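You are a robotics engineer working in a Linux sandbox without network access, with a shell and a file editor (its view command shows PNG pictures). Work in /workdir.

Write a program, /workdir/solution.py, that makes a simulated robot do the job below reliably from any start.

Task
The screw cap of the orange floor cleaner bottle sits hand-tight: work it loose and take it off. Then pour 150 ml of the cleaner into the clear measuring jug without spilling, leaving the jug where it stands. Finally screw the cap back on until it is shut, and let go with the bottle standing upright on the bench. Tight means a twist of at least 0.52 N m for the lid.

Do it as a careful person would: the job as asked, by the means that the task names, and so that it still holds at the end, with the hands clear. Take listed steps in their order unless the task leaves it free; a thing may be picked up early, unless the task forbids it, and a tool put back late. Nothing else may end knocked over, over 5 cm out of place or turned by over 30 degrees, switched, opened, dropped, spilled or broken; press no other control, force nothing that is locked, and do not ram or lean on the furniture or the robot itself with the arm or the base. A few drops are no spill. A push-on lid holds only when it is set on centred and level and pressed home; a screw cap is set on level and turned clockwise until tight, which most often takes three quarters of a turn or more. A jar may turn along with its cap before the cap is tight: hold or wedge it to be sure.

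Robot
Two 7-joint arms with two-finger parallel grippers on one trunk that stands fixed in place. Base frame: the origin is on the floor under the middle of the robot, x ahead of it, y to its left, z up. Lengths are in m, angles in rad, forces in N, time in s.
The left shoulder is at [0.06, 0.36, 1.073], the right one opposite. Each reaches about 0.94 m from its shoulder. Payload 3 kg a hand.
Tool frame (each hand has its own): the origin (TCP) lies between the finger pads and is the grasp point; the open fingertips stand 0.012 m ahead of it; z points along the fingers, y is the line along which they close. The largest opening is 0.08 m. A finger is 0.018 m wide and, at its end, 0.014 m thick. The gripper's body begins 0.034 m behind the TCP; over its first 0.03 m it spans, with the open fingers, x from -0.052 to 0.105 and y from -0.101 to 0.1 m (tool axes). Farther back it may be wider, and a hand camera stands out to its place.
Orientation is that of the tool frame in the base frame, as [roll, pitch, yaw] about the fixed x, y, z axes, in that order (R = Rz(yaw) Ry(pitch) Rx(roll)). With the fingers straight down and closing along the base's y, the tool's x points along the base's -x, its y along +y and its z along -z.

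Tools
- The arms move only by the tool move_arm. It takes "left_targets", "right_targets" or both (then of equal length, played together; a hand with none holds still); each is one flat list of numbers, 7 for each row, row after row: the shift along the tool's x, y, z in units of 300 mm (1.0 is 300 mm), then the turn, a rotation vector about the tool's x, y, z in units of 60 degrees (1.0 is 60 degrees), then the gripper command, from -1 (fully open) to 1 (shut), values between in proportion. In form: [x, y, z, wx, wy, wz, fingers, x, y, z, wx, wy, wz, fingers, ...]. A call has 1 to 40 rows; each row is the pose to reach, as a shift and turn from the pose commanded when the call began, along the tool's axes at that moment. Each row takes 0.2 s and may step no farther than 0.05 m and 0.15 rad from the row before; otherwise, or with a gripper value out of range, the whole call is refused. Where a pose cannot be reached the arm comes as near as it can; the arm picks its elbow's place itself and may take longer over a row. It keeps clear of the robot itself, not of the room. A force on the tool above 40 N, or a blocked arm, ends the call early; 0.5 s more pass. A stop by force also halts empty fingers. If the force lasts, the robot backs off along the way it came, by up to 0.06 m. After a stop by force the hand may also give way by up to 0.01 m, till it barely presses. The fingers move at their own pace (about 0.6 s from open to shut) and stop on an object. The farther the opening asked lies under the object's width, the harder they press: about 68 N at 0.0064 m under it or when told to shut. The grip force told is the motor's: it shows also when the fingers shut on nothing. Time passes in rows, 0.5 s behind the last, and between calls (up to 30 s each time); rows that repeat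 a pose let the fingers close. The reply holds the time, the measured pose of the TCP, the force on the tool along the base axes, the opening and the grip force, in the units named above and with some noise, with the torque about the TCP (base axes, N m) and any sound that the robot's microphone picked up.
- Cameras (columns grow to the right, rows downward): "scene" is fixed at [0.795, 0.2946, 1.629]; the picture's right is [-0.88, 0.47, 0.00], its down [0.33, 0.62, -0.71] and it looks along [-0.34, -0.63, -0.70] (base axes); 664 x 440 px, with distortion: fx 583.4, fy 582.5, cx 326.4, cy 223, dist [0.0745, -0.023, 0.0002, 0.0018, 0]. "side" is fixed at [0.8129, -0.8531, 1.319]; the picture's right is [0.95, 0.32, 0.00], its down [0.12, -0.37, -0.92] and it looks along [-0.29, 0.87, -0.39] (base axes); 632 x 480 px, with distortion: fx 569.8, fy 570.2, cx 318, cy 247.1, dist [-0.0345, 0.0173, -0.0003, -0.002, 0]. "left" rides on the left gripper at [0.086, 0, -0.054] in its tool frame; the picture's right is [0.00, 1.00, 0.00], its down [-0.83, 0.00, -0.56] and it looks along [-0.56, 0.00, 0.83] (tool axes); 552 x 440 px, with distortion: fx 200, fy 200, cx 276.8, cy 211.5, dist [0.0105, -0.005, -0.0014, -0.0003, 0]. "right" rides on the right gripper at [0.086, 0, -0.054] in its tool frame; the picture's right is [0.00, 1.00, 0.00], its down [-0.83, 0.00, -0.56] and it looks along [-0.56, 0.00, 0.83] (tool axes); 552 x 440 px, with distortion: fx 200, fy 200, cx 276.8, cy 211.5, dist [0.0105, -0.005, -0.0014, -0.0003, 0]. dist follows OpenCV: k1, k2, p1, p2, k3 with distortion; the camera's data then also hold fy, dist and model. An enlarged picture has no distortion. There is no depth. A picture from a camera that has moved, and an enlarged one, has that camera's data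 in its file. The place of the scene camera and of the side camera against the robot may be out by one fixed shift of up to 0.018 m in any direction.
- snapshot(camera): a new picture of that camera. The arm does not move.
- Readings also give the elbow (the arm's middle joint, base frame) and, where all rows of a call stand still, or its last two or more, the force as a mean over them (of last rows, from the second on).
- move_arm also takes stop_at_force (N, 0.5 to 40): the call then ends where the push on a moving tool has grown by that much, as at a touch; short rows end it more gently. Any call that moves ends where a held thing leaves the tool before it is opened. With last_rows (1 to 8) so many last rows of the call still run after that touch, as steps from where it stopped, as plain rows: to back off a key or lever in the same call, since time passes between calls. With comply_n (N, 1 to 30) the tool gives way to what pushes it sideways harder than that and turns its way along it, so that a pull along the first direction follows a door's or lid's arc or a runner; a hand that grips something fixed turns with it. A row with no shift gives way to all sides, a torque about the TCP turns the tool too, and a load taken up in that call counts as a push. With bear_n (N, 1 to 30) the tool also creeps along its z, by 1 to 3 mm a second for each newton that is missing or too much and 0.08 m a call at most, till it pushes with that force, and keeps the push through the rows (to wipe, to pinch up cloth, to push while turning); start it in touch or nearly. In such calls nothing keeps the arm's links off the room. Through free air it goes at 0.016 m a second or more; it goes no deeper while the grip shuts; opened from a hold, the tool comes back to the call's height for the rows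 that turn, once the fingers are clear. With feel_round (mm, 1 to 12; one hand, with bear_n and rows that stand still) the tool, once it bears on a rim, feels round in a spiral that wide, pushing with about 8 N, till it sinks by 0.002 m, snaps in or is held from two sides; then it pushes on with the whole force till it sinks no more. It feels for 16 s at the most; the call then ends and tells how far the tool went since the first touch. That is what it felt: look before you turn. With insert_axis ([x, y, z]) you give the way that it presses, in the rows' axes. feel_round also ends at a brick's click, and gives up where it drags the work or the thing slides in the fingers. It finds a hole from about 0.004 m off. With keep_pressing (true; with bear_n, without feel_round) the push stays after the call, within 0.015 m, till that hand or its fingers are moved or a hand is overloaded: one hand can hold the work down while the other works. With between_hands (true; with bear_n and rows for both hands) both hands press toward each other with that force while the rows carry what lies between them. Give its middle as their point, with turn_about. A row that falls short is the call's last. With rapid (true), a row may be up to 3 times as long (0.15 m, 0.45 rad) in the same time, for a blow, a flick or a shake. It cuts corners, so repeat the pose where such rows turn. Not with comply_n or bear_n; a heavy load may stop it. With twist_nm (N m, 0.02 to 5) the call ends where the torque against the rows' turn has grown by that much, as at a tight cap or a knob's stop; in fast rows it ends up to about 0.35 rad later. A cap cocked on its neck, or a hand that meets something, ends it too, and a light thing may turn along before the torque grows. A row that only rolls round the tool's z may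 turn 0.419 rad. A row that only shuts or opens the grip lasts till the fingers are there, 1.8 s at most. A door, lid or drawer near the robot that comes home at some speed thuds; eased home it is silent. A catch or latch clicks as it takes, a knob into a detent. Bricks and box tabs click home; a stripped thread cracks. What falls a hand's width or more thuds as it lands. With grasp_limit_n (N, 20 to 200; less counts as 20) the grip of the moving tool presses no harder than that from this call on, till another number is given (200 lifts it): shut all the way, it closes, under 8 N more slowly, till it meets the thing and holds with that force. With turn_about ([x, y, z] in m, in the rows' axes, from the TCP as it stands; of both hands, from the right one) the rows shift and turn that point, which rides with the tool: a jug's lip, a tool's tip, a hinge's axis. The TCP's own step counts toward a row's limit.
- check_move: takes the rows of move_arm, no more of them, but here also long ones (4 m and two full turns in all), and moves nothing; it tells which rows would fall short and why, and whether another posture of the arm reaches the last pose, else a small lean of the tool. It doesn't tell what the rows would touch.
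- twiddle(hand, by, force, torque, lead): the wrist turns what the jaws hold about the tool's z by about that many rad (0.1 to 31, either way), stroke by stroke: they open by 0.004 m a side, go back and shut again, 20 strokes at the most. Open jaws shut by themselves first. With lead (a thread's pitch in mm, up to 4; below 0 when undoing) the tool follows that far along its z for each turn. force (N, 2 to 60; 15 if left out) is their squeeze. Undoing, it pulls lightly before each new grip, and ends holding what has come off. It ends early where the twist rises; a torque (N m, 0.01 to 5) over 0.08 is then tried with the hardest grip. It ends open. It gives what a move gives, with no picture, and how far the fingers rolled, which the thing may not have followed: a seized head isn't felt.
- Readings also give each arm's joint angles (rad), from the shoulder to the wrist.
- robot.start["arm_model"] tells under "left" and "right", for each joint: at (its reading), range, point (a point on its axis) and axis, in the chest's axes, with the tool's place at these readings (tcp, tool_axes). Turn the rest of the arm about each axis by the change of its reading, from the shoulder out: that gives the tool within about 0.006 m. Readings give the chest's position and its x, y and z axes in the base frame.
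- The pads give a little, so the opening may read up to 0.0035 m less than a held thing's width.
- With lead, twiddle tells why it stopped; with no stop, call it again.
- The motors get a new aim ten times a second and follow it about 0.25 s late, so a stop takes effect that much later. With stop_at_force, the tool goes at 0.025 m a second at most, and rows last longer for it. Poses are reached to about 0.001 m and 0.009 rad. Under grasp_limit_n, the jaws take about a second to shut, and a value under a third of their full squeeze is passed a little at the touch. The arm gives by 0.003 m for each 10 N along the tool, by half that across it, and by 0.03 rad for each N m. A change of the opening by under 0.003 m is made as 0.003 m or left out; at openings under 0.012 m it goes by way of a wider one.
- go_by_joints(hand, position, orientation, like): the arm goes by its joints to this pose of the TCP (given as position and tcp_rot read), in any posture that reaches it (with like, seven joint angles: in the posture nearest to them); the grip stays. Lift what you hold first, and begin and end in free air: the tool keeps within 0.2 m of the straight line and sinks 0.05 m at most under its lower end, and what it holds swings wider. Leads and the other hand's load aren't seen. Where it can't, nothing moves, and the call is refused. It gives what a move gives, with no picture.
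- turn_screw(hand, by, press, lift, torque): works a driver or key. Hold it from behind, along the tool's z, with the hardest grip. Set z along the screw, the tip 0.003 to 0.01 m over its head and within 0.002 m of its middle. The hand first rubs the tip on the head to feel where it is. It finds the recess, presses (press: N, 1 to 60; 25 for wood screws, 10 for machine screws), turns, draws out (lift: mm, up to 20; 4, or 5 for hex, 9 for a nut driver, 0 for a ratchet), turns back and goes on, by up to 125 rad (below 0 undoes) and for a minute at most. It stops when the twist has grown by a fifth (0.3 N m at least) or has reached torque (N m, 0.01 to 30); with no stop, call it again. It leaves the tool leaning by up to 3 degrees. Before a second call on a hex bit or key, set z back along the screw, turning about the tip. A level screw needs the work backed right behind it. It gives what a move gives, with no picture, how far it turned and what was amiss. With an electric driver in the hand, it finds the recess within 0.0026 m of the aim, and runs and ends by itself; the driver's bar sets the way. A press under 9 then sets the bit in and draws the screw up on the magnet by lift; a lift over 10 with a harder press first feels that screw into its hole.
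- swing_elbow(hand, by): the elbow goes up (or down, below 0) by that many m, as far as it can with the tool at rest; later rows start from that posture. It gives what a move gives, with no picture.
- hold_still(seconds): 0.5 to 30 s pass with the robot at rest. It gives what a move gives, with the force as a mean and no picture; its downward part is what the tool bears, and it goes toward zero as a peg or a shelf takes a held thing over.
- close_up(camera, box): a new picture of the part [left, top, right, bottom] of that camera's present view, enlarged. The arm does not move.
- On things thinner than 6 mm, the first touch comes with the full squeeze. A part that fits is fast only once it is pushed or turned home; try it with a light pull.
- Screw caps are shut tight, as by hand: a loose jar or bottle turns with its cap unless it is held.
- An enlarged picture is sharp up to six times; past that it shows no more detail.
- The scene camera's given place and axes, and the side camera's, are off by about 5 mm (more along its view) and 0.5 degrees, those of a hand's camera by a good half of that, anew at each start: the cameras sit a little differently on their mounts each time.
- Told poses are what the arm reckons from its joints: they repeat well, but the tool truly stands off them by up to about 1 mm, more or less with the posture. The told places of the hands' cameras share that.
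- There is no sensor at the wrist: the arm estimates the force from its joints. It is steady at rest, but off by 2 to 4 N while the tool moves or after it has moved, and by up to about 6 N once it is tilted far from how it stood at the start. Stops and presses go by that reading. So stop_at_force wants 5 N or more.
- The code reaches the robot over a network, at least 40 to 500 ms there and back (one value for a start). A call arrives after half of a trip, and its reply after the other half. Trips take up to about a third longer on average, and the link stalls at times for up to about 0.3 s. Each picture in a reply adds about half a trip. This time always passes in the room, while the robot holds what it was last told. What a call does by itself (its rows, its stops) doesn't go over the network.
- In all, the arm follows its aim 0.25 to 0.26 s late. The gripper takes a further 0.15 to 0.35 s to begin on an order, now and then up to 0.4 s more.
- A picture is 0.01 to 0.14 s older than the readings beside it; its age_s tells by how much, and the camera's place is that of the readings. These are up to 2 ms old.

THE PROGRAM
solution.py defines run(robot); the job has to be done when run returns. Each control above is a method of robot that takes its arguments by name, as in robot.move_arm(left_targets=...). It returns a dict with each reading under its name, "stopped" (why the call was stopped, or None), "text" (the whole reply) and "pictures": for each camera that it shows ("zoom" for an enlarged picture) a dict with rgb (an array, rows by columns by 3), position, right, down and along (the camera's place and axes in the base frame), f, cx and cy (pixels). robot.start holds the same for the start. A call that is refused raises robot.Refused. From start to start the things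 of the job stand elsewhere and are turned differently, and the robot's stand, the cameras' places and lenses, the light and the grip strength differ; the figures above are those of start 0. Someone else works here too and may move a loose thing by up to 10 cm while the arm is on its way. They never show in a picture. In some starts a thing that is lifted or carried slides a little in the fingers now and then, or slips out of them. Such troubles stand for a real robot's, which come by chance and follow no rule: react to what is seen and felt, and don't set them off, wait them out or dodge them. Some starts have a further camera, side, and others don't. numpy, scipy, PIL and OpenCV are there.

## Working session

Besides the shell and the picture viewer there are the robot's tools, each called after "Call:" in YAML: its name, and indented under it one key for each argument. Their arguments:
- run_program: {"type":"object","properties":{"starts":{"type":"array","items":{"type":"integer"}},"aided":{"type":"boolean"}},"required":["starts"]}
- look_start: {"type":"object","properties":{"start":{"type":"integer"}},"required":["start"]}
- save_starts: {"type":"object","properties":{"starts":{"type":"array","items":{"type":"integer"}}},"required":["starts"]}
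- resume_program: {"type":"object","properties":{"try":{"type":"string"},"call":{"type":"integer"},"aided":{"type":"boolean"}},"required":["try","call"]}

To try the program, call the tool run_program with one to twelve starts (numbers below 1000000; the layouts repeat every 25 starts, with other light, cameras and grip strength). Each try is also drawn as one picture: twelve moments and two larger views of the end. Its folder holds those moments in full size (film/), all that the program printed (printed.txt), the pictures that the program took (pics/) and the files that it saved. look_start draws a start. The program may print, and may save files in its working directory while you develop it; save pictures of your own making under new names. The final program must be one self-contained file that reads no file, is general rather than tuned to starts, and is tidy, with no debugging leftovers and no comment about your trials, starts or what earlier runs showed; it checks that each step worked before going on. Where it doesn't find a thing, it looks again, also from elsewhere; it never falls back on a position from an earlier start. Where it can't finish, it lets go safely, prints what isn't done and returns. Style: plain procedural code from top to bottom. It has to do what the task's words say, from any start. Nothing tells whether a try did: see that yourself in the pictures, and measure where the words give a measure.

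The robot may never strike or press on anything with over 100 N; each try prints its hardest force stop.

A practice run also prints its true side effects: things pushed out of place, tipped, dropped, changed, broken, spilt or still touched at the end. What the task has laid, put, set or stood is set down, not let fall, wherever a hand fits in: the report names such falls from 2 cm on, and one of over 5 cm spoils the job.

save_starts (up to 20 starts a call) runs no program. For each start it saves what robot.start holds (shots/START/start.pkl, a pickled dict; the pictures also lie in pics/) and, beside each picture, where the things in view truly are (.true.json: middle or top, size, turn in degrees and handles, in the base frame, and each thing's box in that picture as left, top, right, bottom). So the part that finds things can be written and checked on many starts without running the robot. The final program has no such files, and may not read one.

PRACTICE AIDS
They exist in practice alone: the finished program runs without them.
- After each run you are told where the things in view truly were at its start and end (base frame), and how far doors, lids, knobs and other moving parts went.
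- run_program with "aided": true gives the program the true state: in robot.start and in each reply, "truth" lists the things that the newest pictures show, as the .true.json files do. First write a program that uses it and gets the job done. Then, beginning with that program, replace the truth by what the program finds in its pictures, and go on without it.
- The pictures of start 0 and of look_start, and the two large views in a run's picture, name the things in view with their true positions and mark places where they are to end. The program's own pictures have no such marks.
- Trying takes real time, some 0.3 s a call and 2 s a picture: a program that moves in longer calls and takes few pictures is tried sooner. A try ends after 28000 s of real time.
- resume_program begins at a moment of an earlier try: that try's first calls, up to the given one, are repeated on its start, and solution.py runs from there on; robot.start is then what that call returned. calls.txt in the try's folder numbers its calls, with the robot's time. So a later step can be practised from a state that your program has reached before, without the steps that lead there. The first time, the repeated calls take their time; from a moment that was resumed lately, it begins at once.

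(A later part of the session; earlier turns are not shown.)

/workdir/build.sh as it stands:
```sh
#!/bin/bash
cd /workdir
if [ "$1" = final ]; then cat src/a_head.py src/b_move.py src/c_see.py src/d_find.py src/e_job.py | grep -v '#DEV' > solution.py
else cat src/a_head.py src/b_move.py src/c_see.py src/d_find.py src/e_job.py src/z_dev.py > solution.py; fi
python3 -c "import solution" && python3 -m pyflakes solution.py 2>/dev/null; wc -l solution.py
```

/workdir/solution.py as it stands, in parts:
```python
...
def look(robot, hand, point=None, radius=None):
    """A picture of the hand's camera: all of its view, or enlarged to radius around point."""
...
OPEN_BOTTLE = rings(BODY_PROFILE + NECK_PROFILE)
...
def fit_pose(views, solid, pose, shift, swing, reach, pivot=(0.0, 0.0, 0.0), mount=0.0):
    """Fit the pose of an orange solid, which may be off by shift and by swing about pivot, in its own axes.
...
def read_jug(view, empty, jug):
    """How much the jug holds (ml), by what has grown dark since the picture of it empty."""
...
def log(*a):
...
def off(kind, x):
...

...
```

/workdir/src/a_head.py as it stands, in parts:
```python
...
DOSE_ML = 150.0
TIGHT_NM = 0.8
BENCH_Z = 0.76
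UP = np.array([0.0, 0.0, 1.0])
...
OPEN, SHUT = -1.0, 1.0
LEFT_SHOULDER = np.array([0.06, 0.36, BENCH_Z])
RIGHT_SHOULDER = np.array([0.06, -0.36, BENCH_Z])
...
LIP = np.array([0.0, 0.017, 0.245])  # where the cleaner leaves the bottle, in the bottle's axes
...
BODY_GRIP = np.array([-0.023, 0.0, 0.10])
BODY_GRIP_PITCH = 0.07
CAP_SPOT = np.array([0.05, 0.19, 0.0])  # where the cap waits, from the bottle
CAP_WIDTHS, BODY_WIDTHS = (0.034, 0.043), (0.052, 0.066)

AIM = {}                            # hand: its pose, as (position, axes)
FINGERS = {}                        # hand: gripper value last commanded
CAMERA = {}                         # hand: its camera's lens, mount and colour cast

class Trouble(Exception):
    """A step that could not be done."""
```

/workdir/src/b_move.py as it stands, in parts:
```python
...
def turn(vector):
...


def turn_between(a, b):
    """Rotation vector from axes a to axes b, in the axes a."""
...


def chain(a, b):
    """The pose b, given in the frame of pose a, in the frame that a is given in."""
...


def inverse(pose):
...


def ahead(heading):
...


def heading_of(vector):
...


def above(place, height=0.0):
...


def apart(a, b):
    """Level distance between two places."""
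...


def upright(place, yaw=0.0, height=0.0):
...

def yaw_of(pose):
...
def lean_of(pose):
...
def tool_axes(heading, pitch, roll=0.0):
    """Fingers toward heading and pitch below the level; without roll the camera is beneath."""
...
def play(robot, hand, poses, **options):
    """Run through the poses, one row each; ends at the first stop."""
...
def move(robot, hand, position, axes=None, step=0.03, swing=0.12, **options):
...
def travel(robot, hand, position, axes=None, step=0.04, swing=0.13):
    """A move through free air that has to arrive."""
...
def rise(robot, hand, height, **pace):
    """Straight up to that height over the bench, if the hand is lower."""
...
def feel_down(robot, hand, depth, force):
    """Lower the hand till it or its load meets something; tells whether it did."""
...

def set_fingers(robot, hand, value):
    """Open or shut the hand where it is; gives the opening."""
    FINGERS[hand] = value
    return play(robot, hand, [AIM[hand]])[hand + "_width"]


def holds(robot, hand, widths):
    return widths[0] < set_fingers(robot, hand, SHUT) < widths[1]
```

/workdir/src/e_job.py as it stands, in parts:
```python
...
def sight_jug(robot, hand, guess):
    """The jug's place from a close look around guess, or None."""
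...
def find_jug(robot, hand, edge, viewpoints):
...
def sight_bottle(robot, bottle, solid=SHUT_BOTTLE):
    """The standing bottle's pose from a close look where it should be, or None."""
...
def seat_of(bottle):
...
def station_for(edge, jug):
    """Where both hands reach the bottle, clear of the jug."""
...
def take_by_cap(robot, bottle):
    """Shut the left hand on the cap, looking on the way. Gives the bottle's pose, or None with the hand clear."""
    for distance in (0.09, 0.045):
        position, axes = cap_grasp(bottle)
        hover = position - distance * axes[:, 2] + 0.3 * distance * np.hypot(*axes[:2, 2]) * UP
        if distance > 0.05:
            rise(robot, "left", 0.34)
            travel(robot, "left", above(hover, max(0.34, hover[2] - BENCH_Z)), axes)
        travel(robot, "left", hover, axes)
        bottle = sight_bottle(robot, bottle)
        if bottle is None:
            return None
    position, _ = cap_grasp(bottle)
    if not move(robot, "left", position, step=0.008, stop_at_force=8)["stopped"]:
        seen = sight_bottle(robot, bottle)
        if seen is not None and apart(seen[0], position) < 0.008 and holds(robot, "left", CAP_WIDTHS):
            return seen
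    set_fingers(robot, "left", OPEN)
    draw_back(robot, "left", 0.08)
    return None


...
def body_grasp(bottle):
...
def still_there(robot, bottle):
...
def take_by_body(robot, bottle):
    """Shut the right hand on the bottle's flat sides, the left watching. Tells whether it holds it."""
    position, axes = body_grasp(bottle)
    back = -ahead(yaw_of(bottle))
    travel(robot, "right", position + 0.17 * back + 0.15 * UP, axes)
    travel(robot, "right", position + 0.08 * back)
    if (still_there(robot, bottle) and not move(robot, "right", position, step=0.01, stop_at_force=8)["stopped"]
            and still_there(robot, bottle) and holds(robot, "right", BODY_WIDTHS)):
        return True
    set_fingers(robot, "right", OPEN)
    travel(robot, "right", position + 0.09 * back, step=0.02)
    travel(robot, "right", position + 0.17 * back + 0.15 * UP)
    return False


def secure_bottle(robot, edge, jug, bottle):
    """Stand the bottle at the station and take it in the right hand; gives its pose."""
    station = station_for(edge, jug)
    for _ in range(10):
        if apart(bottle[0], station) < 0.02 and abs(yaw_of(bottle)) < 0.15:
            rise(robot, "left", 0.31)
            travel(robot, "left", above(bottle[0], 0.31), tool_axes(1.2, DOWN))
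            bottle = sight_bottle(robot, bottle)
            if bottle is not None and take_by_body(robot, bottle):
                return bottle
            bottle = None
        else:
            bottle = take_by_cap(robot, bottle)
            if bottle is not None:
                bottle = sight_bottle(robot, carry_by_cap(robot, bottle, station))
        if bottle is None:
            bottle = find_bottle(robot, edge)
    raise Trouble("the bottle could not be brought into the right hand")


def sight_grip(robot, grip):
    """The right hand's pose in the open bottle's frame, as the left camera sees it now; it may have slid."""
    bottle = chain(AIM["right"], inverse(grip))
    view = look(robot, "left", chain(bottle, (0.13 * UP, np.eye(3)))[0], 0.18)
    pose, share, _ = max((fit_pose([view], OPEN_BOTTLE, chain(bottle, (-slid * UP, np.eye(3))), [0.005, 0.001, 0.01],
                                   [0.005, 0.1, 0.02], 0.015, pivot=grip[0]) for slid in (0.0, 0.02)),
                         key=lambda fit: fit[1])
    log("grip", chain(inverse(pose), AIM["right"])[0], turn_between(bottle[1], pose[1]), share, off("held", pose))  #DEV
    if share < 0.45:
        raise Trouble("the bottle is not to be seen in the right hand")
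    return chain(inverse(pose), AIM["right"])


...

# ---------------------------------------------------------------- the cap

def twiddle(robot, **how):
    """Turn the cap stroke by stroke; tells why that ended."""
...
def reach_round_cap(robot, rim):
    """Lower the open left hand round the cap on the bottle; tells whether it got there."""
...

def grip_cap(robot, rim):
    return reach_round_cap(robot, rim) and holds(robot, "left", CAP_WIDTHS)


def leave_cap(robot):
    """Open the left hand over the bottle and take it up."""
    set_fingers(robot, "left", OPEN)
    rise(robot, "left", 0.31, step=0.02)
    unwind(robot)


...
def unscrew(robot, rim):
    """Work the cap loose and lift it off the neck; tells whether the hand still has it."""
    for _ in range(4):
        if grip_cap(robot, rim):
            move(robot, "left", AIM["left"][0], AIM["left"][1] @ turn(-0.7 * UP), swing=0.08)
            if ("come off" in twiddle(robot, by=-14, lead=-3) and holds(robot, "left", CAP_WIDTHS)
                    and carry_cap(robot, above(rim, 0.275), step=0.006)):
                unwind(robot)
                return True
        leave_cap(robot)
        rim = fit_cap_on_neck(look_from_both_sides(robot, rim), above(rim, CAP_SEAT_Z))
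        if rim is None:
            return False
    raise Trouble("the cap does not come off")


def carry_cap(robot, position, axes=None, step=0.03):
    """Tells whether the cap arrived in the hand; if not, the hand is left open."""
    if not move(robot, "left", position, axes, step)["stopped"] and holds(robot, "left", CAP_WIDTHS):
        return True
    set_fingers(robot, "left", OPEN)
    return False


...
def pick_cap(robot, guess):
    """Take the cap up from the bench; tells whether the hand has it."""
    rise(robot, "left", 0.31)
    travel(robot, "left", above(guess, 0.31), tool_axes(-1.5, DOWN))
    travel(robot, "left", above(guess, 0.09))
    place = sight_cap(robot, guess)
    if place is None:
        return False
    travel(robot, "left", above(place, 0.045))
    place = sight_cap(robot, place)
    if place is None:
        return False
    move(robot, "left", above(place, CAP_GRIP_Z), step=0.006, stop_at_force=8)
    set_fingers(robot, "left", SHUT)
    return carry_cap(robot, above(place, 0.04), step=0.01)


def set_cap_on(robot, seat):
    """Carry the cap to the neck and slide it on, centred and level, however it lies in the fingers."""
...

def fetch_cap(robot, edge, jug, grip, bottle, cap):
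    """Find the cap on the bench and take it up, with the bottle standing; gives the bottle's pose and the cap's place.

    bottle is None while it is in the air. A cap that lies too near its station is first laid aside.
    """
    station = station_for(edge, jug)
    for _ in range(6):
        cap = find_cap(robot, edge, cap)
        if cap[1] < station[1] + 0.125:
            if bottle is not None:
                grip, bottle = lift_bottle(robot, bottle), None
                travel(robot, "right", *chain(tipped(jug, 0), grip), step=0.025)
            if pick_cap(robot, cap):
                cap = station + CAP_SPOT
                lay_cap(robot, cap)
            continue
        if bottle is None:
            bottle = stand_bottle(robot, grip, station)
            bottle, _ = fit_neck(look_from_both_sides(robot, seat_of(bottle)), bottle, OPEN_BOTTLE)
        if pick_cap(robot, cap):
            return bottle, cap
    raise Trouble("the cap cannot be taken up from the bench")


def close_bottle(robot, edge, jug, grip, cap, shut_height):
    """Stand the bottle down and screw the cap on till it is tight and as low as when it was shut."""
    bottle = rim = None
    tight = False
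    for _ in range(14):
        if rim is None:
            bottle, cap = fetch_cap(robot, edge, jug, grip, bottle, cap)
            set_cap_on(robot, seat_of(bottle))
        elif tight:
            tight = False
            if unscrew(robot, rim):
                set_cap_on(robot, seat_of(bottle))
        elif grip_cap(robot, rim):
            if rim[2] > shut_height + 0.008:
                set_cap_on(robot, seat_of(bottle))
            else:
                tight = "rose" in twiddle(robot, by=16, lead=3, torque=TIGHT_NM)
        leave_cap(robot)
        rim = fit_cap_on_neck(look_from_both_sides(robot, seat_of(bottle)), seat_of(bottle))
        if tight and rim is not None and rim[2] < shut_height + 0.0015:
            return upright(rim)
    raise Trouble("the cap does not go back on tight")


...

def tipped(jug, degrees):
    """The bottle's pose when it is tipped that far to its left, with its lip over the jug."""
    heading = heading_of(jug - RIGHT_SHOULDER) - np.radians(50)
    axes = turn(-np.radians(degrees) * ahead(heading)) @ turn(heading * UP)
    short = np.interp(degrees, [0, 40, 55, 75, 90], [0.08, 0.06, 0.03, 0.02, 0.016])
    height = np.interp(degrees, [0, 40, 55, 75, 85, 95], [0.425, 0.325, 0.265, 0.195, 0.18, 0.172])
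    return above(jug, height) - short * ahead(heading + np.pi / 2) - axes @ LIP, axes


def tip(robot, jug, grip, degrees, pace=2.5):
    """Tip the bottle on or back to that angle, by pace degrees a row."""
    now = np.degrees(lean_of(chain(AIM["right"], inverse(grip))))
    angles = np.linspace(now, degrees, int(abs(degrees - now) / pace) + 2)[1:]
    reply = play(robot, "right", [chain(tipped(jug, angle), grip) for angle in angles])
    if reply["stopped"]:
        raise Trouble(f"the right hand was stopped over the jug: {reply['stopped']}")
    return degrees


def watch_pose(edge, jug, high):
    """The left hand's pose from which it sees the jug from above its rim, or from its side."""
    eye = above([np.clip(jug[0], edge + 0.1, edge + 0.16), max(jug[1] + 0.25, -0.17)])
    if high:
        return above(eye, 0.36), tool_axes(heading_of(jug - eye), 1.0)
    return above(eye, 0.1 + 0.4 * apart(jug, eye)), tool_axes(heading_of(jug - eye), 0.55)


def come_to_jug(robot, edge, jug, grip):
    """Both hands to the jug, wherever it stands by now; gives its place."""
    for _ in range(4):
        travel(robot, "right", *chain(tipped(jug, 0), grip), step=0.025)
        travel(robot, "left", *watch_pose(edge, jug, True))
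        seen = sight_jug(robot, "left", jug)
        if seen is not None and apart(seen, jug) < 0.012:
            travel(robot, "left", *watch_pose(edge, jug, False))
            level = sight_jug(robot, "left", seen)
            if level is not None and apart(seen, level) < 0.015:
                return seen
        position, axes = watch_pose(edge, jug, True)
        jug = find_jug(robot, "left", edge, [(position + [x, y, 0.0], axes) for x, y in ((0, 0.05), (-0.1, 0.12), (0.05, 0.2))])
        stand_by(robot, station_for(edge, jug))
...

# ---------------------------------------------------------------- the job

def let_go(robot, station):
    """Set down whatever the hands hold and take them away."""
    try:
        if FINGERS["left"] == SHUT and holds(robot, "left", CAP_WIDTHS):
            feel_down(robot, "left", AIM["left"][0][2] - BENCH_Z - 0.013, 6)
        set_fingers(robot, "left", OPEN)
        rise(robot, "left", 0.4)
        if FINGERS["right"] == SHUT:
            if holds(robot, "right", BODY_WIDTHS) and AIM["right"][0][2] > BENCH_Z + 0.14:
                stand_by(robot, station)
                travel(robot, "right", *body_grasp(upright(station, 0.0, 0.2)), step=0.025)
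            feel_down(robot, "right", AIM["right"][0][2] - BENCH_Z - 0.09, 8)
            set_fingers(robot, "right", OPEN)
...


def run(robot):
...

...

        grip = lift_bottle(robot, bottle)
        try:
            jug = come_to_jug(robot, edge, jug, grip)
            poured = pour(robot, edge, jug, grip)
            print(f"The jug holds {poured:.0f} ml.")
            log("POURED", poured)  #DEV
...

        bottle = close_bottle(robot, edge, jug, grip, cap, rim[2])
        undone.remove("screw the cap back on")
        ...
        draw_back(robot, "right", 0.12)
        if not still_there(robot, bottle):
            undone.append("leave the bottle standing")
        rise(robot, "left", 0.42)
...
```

```bash
cd /workdir && cp -r src src_v1 && python3 - <<'E'
import re
def sub(path, old, new):
    s = open(path).read(); assert s.count(old) == 1, (path, old, s.count(old)); open(path, 'w').write(s.replace(old, new))
def swap(path, first, last, new):
    """replace from 'def first' up to (not including) the marker last"""
    s = open(path).read(); a = s.index(first); b = s.index(last, a + 1); open(path, 'w').write(s[:a] + new + s[b:])
H, M, J = 'src/a_head.py', 'src/b_move.py', 'src/e_job.py'
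sub(H, '''CAP_SPOT = np.array''', '''CARRY_Z = 0.22                      # the open bottle's foot on its way, well over the jug
CAP_SPOT = np.array''')
sub(H, '''CAP_WIDTHS, BODY_WIDTHS = (0.034, 0.043), (0.052, 0.066)
''', '''CAP_WIDTHS, BODY_WIDTHS = (0.034, 0.043), (0.052, 0.066)
GENTLE_N, HARD_N = 25, 200
''')
sub(H, '''CAMERA = {} ''', '''GRIP = {}                           # hand: its pose in the frame of the bottle that it holds
CAMERA = {} ''')
swap(M, 'def set_fingers', 'def holds', '''def set_fingers(robot, hand, value, force=HARD_N):
    """Open or shut the hand where it is; gives the opening."""
    FINGERS[hand] = value
    return play(robot, hand, [AIM[hand]], grasp_limit_n=force)[hand + "_width"]


''')
s = open(M).read(); a = s.index('def holds')
open(M, 'w').write(s[:a] + '''def holds_cap(robot, force=GENTLE_N):
    return CAP_WIDTHS[0] < set_fingers(robot, "left", SHUT, force) < CAP_WIDTHS[1]


def holds_body(robot):
    return BODY_WIDTHS[0] < set_fingers(robot, "right", SHUT) < BODY_WIDTHS[1]


''')
sub(J, 'apart(seen[0], position) < 0.008 and holds(robot, "left", CAP_WIDTHS)', 'apart(seen[0], position) < 0.008 and holds_cap(robot, HARD_N)')
sub(J, '''            and still_there(robot, bottle) and holds(robot, "right", BODY_WIDTHS)):
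        return True''', '''            and still_there(robot, bottle) and holds_body(robot)):
        GRIP["right"] = chain(inverse(bottle), AIM["right"])
        return True''')
swap(J, 'def sight_grip', '# ---------------------------------------------------------------- the cap', '''def held_bottle():
    return chain(AIM["right"], inverse(GRIP["right"]))


def carry_bottle(robot, bottle):
    travel(robot, "right", *chain(bottle, GRIP["right"]), step=0.025)


def sight_grip(robot):
    """Look how the open bottle lies in the right hand; tells whether it is still held about its middle."""
    bottle = held_bottle()
    view = look(robot, "left", bottle[0] + 0.11 * bottle[1][:, 2], 0.19)
    pose, share, _ = max((fit_pose([view], OPEN_BOTTLE, chain(bottle, (-slid * UP, np.eye(3))), [0.005, 0.001, 0.01],
                                   [0.005, 0.1, 0.02], 0.015, pivot=GRIP["right"][0] + slid * UP)
                          for slid in (0.0, 0.02, 0.04, 0.06, 0.08)), key=lambda fit: fit[1])
    log("grip", chain(inverse(pose), AIM["right"])[0], turn_between(bottle[1], pose[1]), share, off("held", pose))  #DEV
    if share < 0.4:
        raise Trouble("the bottle is not to be seen in the right hand")
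    GRIP["right"] = chain(inverse(pose), AIM["right"])
    return GRIP["right"][0][2] < BODY_GRIP[2] + 0.02


def stand_by(robot, station):
    """The left hand to where it sees the bottle's flat side at the station."""
    rise(robot, "left", 0.34)
    travel(robot, "left", above(station + [0.02, 0.22, 0.0], 0.36), tool_axes(-1.5, 1.0))


def grip_anew(robot):
    """Let the bottle settle on the bench and take it again; gives its pose."""
    bottle = upright(held_bottle()[0], yaw_of(held_bottle()))
    set_fingers(robot, "right", OPEN)
    travel(robot, "right", *body_grasp(bottle), step=0.01, swing=0.05)
    bottle = sight_bottle(robot, bottle, OPEN_BOTTLE)
    if bottle is None:
        raise Trouble("the bottle does not stand between the right hand's fingers")
    travel(robot, "right", *body_grasp(bottle), step=0.01, swing=0.05)
    if not holds_body(robot):
        raise Trouble("the right hand finds no bottle")
    GRIP["right"] = chain(inverse(bottle), AIM["right"])
    return bottle


def stand_bottle(robot, station):
    """Set the open bottle down at the station and hold it there; gives its pose."""
    stand_by(robot, station)
    for height in (CARRY_Z, 0.08):
        carry_bottle(robot, upright(station, 0.0, height))
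        sight_grip(robot)
    travel(robot, "right", AIM["right"][0], GRIP["right"][1])
    if not feel_down(robot, "right", held_bottle()[0][2] - BENCH_Z + 0.015, 8):
        raise Trouble("the bottle does not meet the bench")
    return grip_anew(robot)


def lift_bottle(robot, station):
    """Lift the open bottle higher than the jug; where it slides, stand it down and take it anew."""
    stand_by(robot, station)
    for _ in range(4):
        move(robot, "right", AIM["right"][0] + 0.016 * UP, step=0.005)
        if not (holds_body(robot) and sight_grip(robot) and held_bottle()[0][2] > BENCH_Z + 0.008):
            feel_down(robot, "right", 0.018, 8)
            grip_anew(robot)
            continue
        carry_bottle(robot, upright(station, 0.0, CARRY_Z))
        if sight_grip(robot):
            return
        stand_bottle(robot, station)
    raise Trouble("the bottle keeps sliding in the right hand")


''')
swap(J, 'def grip_cap', 'def leave_cap', '')
sub(J, '''        if grip_cap(robot, rim):
            move(robot, "left", AIM["left"][0], AIM["left"][1] @ turn(-0.7 * UP), swing=0.08)
            if ("come off" in twiddle(robot, by=-14, lead=-3) and holds(robot, "left", CAP_WIDTHS)
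''', '''        if reach_round_cap(robot, rim) and holds_cap(robot, HARD_N):
            move(robot, "left", AIM["left"][0], AIM["left"][1] @ turn(-0.7 * UP), swing=0.08)
            if ("come off" in twiddle(robot, by=-14, lead=-3) and holds_cap(robot)
''')
sub(J, '''["stopped"] and holds(robot, "left", CAP_WIDTHS):
        return True''', '''["stopped"] and holds_cap(robot):
        return True''')
sub(J, '''    set_fingers(robot, "left", SHUT)
    return carry_cap''', '''    holds_cap(robot)
    return carry_cap''')
sub(J, 'def fetch_cap(robot, edge, jug, grip, bottle, cap):', 'def fetch_cap(robot, edge, jug, bottle, cap):')
sub(J, '''                grip, bottle = lift_bottle(robot, bottle), None
                travel(robot, "right", *chain(tipped(jug, 0), grip), step=0.025)
''', '''                bottle = None
                lift_bottle(robot, station)
                carry_bottle(robot, tipped(jug, 0))
''')
sub(J, 'bottle = stand_bottle(robot, grip, station)', 'bottle = stand_bottle(robot, station)')
sub(J, 'def close_bottle(robot, edge, jug, grip, cap, shut_height):', 'def close_bottle(robot, edge, jug, cap, shut_height):')
sub(J, 'fetch_cap(robot, edge, jug, grip, bottle, cap)', 'fetch_cap(robot, edge, jug, bottle, cap)')
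sub(J, '''        elif grip_cap(robot, rim):
            if rim[2] > shut_height + 0.008:
                set_cap_on(robot, seat_of(bottle))
            else:
                tight = "rose" in twiddle(robot, by=16, lead=3, torque=TIGHT_NM)
''', '''        elif reach_round_cap(robot, rim):
            if rim[2] < shut_height + 0.008:
                tight = "rose" in twiddle(robot, by=16, lead=3, torque=TIGHT_NM)
            elif holds_cap(robot):
                set_cap_on(robot, seat_of(bottle))
''')
swap(J, 'def tipped', '# ---------------------------------------------------------------- the job', '''def tipped(jug, degrees):
    """The bottle's pose when it is tipped that far to its left, with its lip over the jug."""
    heading = heading_of(jug - RIGHT_SHOULDER) - np.radians(50)
    axes = turn(-np.radians(degrees) * ahead(heading)) @ turn(heading * UP)
    short = np.interp(degrees, [0, 40, 55, 75, 90], [0.08, 0.06, 0.03, 0.02, 0.016])
    height = np.interp(degrees, [0, 40, 55, 75, 85, 95], [CARRY_Z + LIP[2], 0.345, 0.275, 0.195, 0.18, 0.172])
    return above(jug, height) - short * ahead(heading + np.pi / 2) - axes @ LIP, axes


def tip_through(robot, jug, angles):
    reply = play(robot, "right", [chain(tipped(jug, angle), GRIP["right"]) for angle in angles])
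    if reply["stopped"]:
        raise Trouble(f"the right hand was stopped over the jug: {reply['stopped']}")


def tip(robot, jug, degrees, pace=2.5):
    """Tip the bottle on or back to that angle, by pace degrees a row."""
    now = np.degrees(lean_of(held_bottle()))
    tip_through(robot, jug, np.linspace(now, degrees, int(abs(degrees - now) / pace) + 2)[1:])


def watch_pose(edge, jug, high):
    """The left hand's pose, within its reach, from which it sees the jug from above its rim or from its side."""
    x = np.clip(jug[0], edge + 0.09, edge + 0.14)
    eye = above([x, max(jug[1] + 0.25, LEFT_SHOULDER[1] - np.sqrt(0.82 ** 2 - (x - LEFT_SHOULDER[0]) ** 2))])
    if high:
        return above(eye, 0.36), tool_axes(heading_of(jug - eye), 0.9)
    return above(eye, 0.1 + 0.4 * apart(jug, eye)), tool_axes(heading_of(jug - eye), 0.55)


def come_to_jug(robot, edge, jug):
    """Both hands to the jug, wherever it stands by now, with the bottle well held; gives the jug's place."""
    for _ in range(6):
        carry_bottle(robot, tipped(jug, 0))
        rise(robot, "left", 0.34)
        travel(robot, "left", *watch_pose(edge, jug, True))
        seen = sight_jug(robot, "left", jug)
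        if seen is None or apart(seen, jug) > 0.015:
            position, axes = AIM["left"]
            jug = find_jug(robot, "left", edge, [(position + [x, y, 0.0], axes) for x, y in ((0, 0.05), (-0.1, 0.1), (0, 0.2))])
            stand_by(robot, station_for(edge, jug))
        elif not sight_grip(robot):
            stand_bottle(robot, station_for(edge, jug))
            lift_bottle(robot, station_for(edge, jug))
        else:
            travel(robot, "left", *watch_pose(edge, jug, False))
            return jug
    raise Trouble("the bottle cannot be brought over the jug")


def jug_picture(robot, jug):
    robot.hold_still(seconds=0.5)
    return look(robot, "left", above(jug, 0.02), 0.06)


def tip_till_it_runs(robot, jug):
    """Tip the bottle, watching it and the jug, till the first of the cleaner shows.

    Gives that angle and a picture of the empty jug; or None, where the jug or the bottle has shifted.
    """
    empty = None
    for degrees in np.r_[35, 55, 62, 68:84:3, 84.5:110:1.5]:
        seen = sight_jug(robot, "left", jug)
        if seen is None or apart(seen, jug) > 0.025 or (degrees > 35 and not sight_grip(robot)):
            return None
        tip(robot, jug, degrees, pace=2.5 if degrees < 60 else 1.0)
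        if degrees < 60:
            empty = jug_picture(robot, jug)
        elif read_jug(jug_picture(robot, jug), empty, jug) > 0.5:
            return degrees, empty
    raise Trouble("nothing comes out of the bottle")


def dose(robot, jug, degrees, empty):
    """Keep a thin stream running till the dose is near, then top it up in short dips; gives the ml."""
    poured = flow = 0.0
    while poured + 1.5 * flow < DOSE_ML - 12 and degrees < 120:
        if flow < 5:
            degrees += 0.5
            tip(robot, jug, degrees)
        before, poured = poured, read_jug(jug_picture(robot, jug), empty, jug)
        flow = max(poured - before, 0)
        log("pour", degrees, poured)  #DEV
    tip(robot, jug, degrees - 4)
    for _ in range(20):
        robot.hold_still(seconds=2)
        before, poured = poured, read_jug(jug_picture(robot, jug), empty, jug)
        log("back", poured, degrees)  #DEV
        if poured > DOSE_ML - 3:
            break
        degrees += 0.3 * (poured < before + 3) + (poured - before) / 50
        tip_through(robot, jug, degrees - np.r_[2.5, 1, np.zeros(int(np.clip((DOSE_ML - poured) / 2, 3, 8))), 2, 4])
    return poured


def pour(robot, edge, jug):
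    """Pour the dose and right the bottle again; gives the jug's place and the ml."""
    for _ in range(4):
        jug = come_to_jug(robot, edge, jug)
        try:
            running = tip_till_it_runs(robot, jug)
            if running is not None:
                return jug, dose(robot, jug, *running)
        finally:
            tip(robot, jug, 0)
            look(robot, "left", above(jug, 0.06), 0.1)  #DEV
    raise Trouble("the jug and the bottle do not stay in place")


''')
sub(J, '''holds(robot, "left", CAP_WIDTHS):
            feel_down''', '''holds_cap(robot):
            feel_down''')
sub(J, '''            if holds(robot, "right", BODY_WIDTHS) and AIM["right"][0][2] > BENCH_Z + 0.14:
                stand_by(robot, station)
                travel(robot, "right", *body_grasp(upright(station, 0.0, 0.2)), step=0.025)
''', '''            if holds_body(robot) and held_bottle()[0][2] > BENCH_Z + 0.1:
                stand_by(robot, station)
                carry_bottle(robot, upright(station, 0.0, CARRY_Z))
''')
sub(J, '''        grip = lift_bottle(robot, bottle)
        try:
            jug = come_to_jug(robot, edge, jug, grip)
            poured = pour(robot, edge, jug, grip)
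''', '''        lift_bottle(robot, bottle[0])
        try:
            jug, poured = pour(robot, edge, jug)
''')
sub(J, 'close_bottle(robot, edge, jug, grip, cap, rim[2])', 'close_bottle(robot, edge, jug, cap, rim[2])')
sub(J, '''        if not still_there(robot, bottle):
            undone''', '''        if sight_bottle(robot, bottle) is None:
            undone''')
E
./build.sh; grep -n "holds(" solution.py
```

```text
1130 solution.py
```

Call:
run_program:
  starts: [5,8,9,1,2,17,18,21]
  aided: true

```text
start 5: the program ran to its end; ended at 432 s after 275 calls; force stops 0; side effects: none; picture: runs/018_start5/film.png
truly, at the start (base frame, m): floor cleaner bottle middle [0.724, -0.037, 0.884], turned 110.0 degrees; measuring jug middle [0.835, -0.227, 0.832], turned -5.0 degrees; lid middle [0.724, -0.037, 0.999], turned 110.0 degrees
truly, at the end (base frame, m): floor cleaner bottle middle [0.736, 0.101, 0.884], turned 179.0 degrees; measuring jug middle [0.835, -0.227, 0.832], turned -5.0 degrees; lid middle [0.735, 0.101, 1.02], turned -116.0 degrees; returned shampoo flip lid middle [0.965, 0.385, 0.945], turned to -0.0 degrees (shut 0.0, open 150.0); hand scanner middle [1.04, 0.14, 0.844], turned 90.0 degrees; scanner trigger middle [1.042, 0.14, 0.866], slid to -0.0 (shut 0.0, open 0.005)
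truly, parts that move: scanner trigger slides from 0 (shut) to 5 (open) mm: -0 at the start, -0 to -0 on the way, -0 at the end; returned shampoo flip lid turns from 0 (shut) to 150 (open) degrees: -0 at the start, -0 to -0 on the way, -0 at the end; printer lid turns from 0 (shut) to 105 (open) degrees: -0 at the start, -0 to -0 on the way, -0 at the end; blue shampoo flip lid turns from 0 (shut) to 150 (open) degrees: -0 at the start, -0 to -0 on the way, -0 at the end; pink shampoo flip lid turns from 0 (shut) to 150 (open) degrees: -0 at the start, -0 to -0 on the way, -0 at the end; print key slides from 0 (shut) to 2 (open) mm: -0 at the start, -0 to -0 on the way, -0 at the end
The jug holds 148 ml.
Stopped: the cap does not slide onto the neck.
Not done: screw the cap back on.

start 8: the program ran to its end; ended at 406 s after 274 calls; force stops 0; side effects: none; picture: runs/018_start8/film.png
truly, at the start (base frame, m): floor cleaner bottle middle [0.655, 0.32, 0.884], turned -121.0 degrees; measuring jug middle [0.635, -0.225, 0.832], turned -172.0 degrees; lid middle [0.655, 0.32, 0.999], turned -121.0 degrees
truly, at the end (base frame, m): floor cleaner bottle middle [0.641, 0.101, 0.884], turned 179.0 degrees; measuring jug middle [0.635, -0.225, 0.832], turned -172.0 degrees; lid middle [0.642, 0.1, 1.02], turned -163.0 degrees; hand scanner middle [0.94, 0.19, 0.844], turned 90.0 degrees; scanner trigger middle [0.942, 0.19, 0.866], slid to -0.0 (shut 0.0, open 0.005)
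truly, parts that move: blue shampoo flip lid turns from 0 (shut) to 150 (open) degrees: -0 at the start, -0 to -0 on the way, -0 at the end; returned shampoo flip lid turns from 0 (shut) to 150 (open) degrees: -0 at the start, -0 to -0 on the way, -0 at the end; scanner trigger slides from 0 (shut) to 5 (open) mm: -0 at the start, -0 to -0 on the way, -0 at the end; print key slides from 0 (shut) to 2 (open) mm: -0 at the start, -0 to -0 on the way, -0 at the end; printer power key slides from 0 (shut) to 2 (open) mm: -0 at the start, -0 to -0 on the way, -0 at the end; printer lid turns from 0 (shut) to 105 (open) degrees: -0 at the start, -0 to -0 on the way, -0 at the end
The jug holds 147 ml.
Stopped: the cap does not slide onto the neck.
Not done: screw the cap back on.

start 9: the program ran to its end; ended at 377 s after 257 calls; force stops 0; side effects: none; picture: runs/018_start9/film.png
truly, at the start (base frame, m): floor cleaner bottle middle [0.863, -0.004, 0.884], turned -169.0 degrees; measuring jug middle [0.777, -0.367, 0.832], turned -85.0 degrees; lid middle [0.863, -0.004, 0.999], turned -169.0 degrees
truly, at the end (base frame, m): floor cleaner bottle middle [0.688, 0.101, 0.884], turned 178.0 degrees; measuring jug middle [0.777, -0.367, 0.832], turned -85.0 degrees; lid middle [0.688, 0.101, 1.0], turned 97.0 degrees; returned shampoo flip lid middle [0.915, 0.335, 0.945], turned to -0.0 degrees (shut 0.0, open 150.0); hand scanner middle [0.99, 0.09, 0.844], turned 90.0 degrees; returned shampoo bottle middle [0.915, 0.335, 0.85], turned -90.0 degrees
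truly, parts that move: returned shampoo flip lid turns from 0 (shut) to 150 (open) degrees: -0 at the start, -0 to -0 on the way, -0 at the end; pink shampoo flip lid turns from 0 (shut) to 150 (open) degrees: -0 at the start, -0 to -0 on the way, -0 at the end; pink shampoo flip lid turns from 0 (shut) to 150 (open) degrees: -0 at the start, -0 to -0 on the way, -0 at the end; check scale tare button slides from 0 (shut) to 2 (open) mm: -0 at the start, -0 to -0 on the way, -0 at the end; pink shampoo flip lid turns from 0 (shut) to 150 (open) degrees: 0 at the start, 0 to 0 on the way, 0 at the end; pink shampoo flip lid turns from 0 (shut) to 150 (open) degrees: -0 at the start, -0 to -0 on the way, -0 at the end; blue shampoo flip lid turns from 0 (shut) to 150 (open) degrees: 0 at the start, 0 to 0 on the way, -0 at the end; print key slides from 0 (shut) to 2 (open) mm: -0 at the start, -0 to -0 on the way, -0 at the end
The jug holds 148 ml.
Done.

start 1: the program ran to its end; ended at 256 s after 145 calls; force stops 0; side effects: none; picture: runs/018_start1/film.png
truly, at the start (base frame, m): floor cleaner bottle middle [0.789, 0.212, 0.884], turned 7.0 degrees; measuring jug middle [0.659, -0.28, 0.832], turned -105.0 degrees; lid middle [0.789, 0.212, 0.999], turned 7.0 degrees
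truly, at the end (base frame, m): floor cleaner bottle middle [0.614, 0.103, 0.884], turned -2.0 degrees; measuring jug middle [0.659, -0.28, 0.832], turned -105.0 degrees; returned shampoo flip lid middle [0.865, 0.385, 0.945], turned to -0.0 degrees (shut 0.0, open 150.0); lid middle [0.696, 0.286, 0.772], turned 130.0 degrees; returned shampoo bottle middle [0.865, 0.385, 0.85], turned -90.0 degrees; hand scanner middle [0.94, 0.14, 0.844], turned 90.0 degrees; scanner trigger middle [0.942, 0.14, 0.866], slid to -0.0 (shut 0.0, open 0.005); print key middle [0.945, 0.459, 0.846], slid to -0.0 (shut 0.0, open 0.002)
truly, parts that move: returned shampoo flip lid turns from 0 (shut) to 150 (open) degrees: -0 at the start, -0 to -0 on the way, -0 at the end; blue shampoo flip lid turns from 0 (shut) to 150 (open) degrees: -0 at the start, -0 to -0 on the way, -0 at the end; scanner trigger slides from 0 (shut) to 5 (open) mm: -0 at the start, -0 to -0 on the way, -0 at the end; print key slides from 0 (shut) to 2 (open) mm: -0 at the start, -0 to -0 on the way, -0 at the end; printer power key slides from 0 (shut) to 2 (open) mm: -0 at the start, -0 to -0 on the way, -0 at the end; check scale tare button slides from 0 (shut) to 2 (open) mm: -0 at the start, -0 to -0 on the way, -0 at the end; printer lid turns from 0 (shut) to 105 (open) degrees: -0 at the start, -0 to -0 on the way, -0 at the end; pink shampoo flip lid turns from 0 (shut) to 150 (open) degrees: -0 at the start, -0 to -0 on the way, -0 at the end
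Stopped: row 1 steps farther than a row can; nothing moved.
Not done: pour 150 ml, screw the cap back on.

start 2: the program ran to its end; ended at 384 s after 268 calls; force stops 0; side effects: none; picture: runs/018_start2/film.png
truly, at the start (base frame, m): floor cleaner bottle middle [0.891, -0.023, 0.884], turned 134.0 degrees; measuring jug middle [0.745, -0.229, 0.832], turned 166.0 degrees
truly, at the end (base frame, m): floor cleaner bottle middle [0.737, 0.101, 0.884], turned 178.0 degrees; measuring jug middle [0.745, -0.229, 0.832], turned 166.0 degrees; lid middle [0.737, 0.101, 0.999], turned 89.0 degrees; returned shampoo flip lid middle [0.965, 0.385, 0.945], turned to -0.0 degrees (shut 0.0, open 150.0); hand scanner middle [1.04, 0.14, 0.844], turned 90.0 degrees
truly, parts that move: returned shampoo flip lid turns from 0 (shut) to 150 (open) degrees: -0 at the start, -0 to -0 on the way, -0 at the end; pink shampoo flip lid turns from 0 (shut) to 150 (open) degrees: -0 at the start, -0 to -0 on the way, -0 at the end; blue shampoo flip lid turns from 0 (shut) to 150 (open) degrees: -0 at the start, -0 to -0 on the way, -0 at the end; check scale tare button slides from 0 (shut) to 2 (open) mm: -0 at the start, -0 to -0 on the way, -0 at the end; pink shampoo flip lid turns from 0 (shut) to 150 (open) degrees: -0 at the start, -0 to -0 on the way, -0 at the end; printer lid turns from 0 (shut) to 105 (open) degrees: -0 at the start, -0 to -0 on the way, -0 at the end; print key slides from 0 (shut) to 2 (open) mm: -0 at the start, -0 to -0 on the way, -0 at the end
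The jug holds 148 ml.
Done.

start 17: the program ran to its end; ended at 441 s after 277 calls; force stops 0; side effects: none; picture: runs/018_start17/film.png
truly, at the start (base frame, m): floor cleaner bottle middle [0.788, 0.337, 0.884], turned -18.0 degrees; measuring jug middle [0.739, 0.068, 0.832], turned 115.0 degrees
truly, at the end (base frame, m): floor cleaner bottle middle [0.69, 0.235, 0.884], turned -3.0 degrees; measuring jug middle [0.739, 0.068, 0.832], turned 115.0 degrees; lid middle [0.688, 0.236, 1.02], turned -51.0 degrees; returned shampoo flip lid middle [0.915, 0.435, 0.945], turned to -0.0 degrees (shut 0.0, open 150.0); returned shampoo bottle middle [0.915, 0.435, 0.85], turned -90.0 degrees; hand scanner middle [0.99, 0.19, 0.844], turned 90.0 degrees; scanner trigger middle [0.992, 0.19, 0.866], slid to -0.0 (shut 0.0, open 0.005)
truly, parts that move: returned shampoo flip lid turns from 0 (shut) to 150 (open) degrees: -0 at the start, -0 to -0 on the way, -0 at the end; scanner trigger slides from 0 (shut) to 5 (open) mm: -0 at the start, -0 to -0 on the way, -0 at the end; printer power key slides from 0 (shut) to 2 (open) mm: -0 at the start, -0 to -0 on the way, -0 at the end; printer lid turns from 0 (shut) to 105 (open) degrees: -0 at the start, -0 to -0 on the way, -0 at the end; print key slides from 0 (shut) to 2 (open) mm: -0 at the start, -0 to -0 on the way, -0 at the end; blue shampoo flip lid turns from 0 (shut) to 150 (open) degrees: -0 at the start, -0 to -0 on the way, -0 at the end
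The jug holds 149 ml.
Stopped: the cap does not slide onto the neck.
Not done: screw the cap back on.

start 18: the program ran to its end; ended at 416 s after 243 calls; force stops 0; side effects: none; picture: runs/018_start18/film.png
truly, at the start (base frame, m): floor cleaner bottle middle [0.878, 0.302, 0.884], turned 150.0 degrees; measuring jug middle [0.797, -0.091, 0.832], turned -73.0 degrees; lid middle [0.878, 0.302, 0.999], turned 150.0 degrees
truly, at the end (base frame, m): floor cleaner bottle middle [0.736, 0.225, 0.884], turned 179.0 degrees; measuring jug middle [0.797, -0.091, 0.832], turned -73.0 degrees; lid middle [0.736, 0.225, 0.999], turned 104.0 degrees; returned shampoo flip lid middle [0.965, 0.435, 0.945], turned to -0.0 degrees (shut 0.0, open 150.0); returned shampoo bottle middle [0.965, 0.435, 0.85], turned -90.0 degrees; hand scanner middle [1.04, 0.19, 0.844], turned 90.0 degrees; scanner trigger middle [1.042, 0.19, 0.866], slid to -0.0 (shut 0.0, open 0.005)
truly, parts that move: returned shampoo flip lid turns from 0 (shut) to 150 (open) degrees: -0 at the start, -0 to -0 on the way, -0 at the end; scanner trigger slides from 0 (shut) to 5 (open) mm: -0 at the start, -0 to -0 on the way, -0 at the end; print key slides from 0 (shut) to 2 (open) mm: -0 at the start, -0 to -0 on the way, -0 at the end; printer power key slides from 0 (shut) to 2 (open) mm: -0 at the start, -0 to -0 on the way, -0 at the end; printer lid turns from 0 (shut) to 105 (open) degrees: -0 at the start, -0 to -0 on the way, -0 at the end; check scale tare button slides from 0 (shut) to 2 (open) mm: -0 at the start, -0 to -0 on the way, -0 at the end; blue shampoo flip lid turns from 0 (shut) to 150 (open) degrees: -0 at the start, -0 to -0 on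 the way, -0 at the end
The jug holds 149 ml.
Done.

start 21: the program ran to its end; ended at 182 s after 86 calls; force stops 0; side effects: floor cleaner tipped; floor cleaner on the floor; spilled 80 ml or g; something was spilt; picture: runs/018_start21/film.png
truly, at the start (base frame, m): floor cleaner bottle middle [0.774, 0.116, 0.884], turned 149.0 degrees; measuring jug middle [0.693, -0.5, 0.832], turned -87.0 degrees; lid middle [0.774, 0.116, 0.999], turned 149.0 degrees; returned shampoo flip lid middle [0.915, 0.385, 0.945], turned to -0.0 degrees (shut 0.0, open 150.0)
truly, at the end (base frame, m): floor cleaner bottle middle [0.595, -0.333, 0.048], turned 87.0 degrees; measuring jug middle [0.7, -0.507, 0.832], turned -105.0 degrees; returned shampoo flip lid middle [0.915, 0.385, 0.945], turned to -0.0 degrees (shut 0.0, open 150.0); lid middle [0.739, 0.287, 0.772], turned -60.0 degrees; returned shampoo bottle middle [0.915, 0.385, 0.85], turned -90.0 degrees; hand scanner middle [0.99, 0.14, 0.844], turned 90.0 degrees; print key middle [0.995, 0.459, 0.846], slid to -0.0 (shut 0.0, open 0.002); scanner trigger middle [0.992, 0.14, 0.866], slid to -0.0 (shut 0.0, open 0.005)
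truly, parts that move: returned shampoo flip lid turns from 0 (shut) to 150 (open) degrees: -0 at the start, -0 to -0 on the way, -0 at the end; scanner trigger slides from 0 (shut) to 5 (open) mm: -0 at the start, -0 to -0 on the way, -0 at the end; check scale tare button slides from 0 (shut) to 2 (open) mm: -0 at the start, -0 to -0 on the way, -0 at the end; print key slides from 0 (shut) to 2 (open) mm: -0 at the start, -0 to -0 on the way, -0 at the end; printer power key slides from 0 (shut) to 2 (open) mm: -0 at the start, -0 to -0 on the way, -0 at the end; printer lid turns from 0 (shut) to 105 (open) degrees: -0 at the start, -0 to -0 on the way, -0 at the end; blue shampoo flip lid turns from 0 (shut) to 150 (open) degrees: -0 at the start, -0 to -0 on the way, -0 at the end
Stopped: row 1 steps farther than a row can; nothing moved.
Not done: pour 150 ml, screw the cap back on.
```

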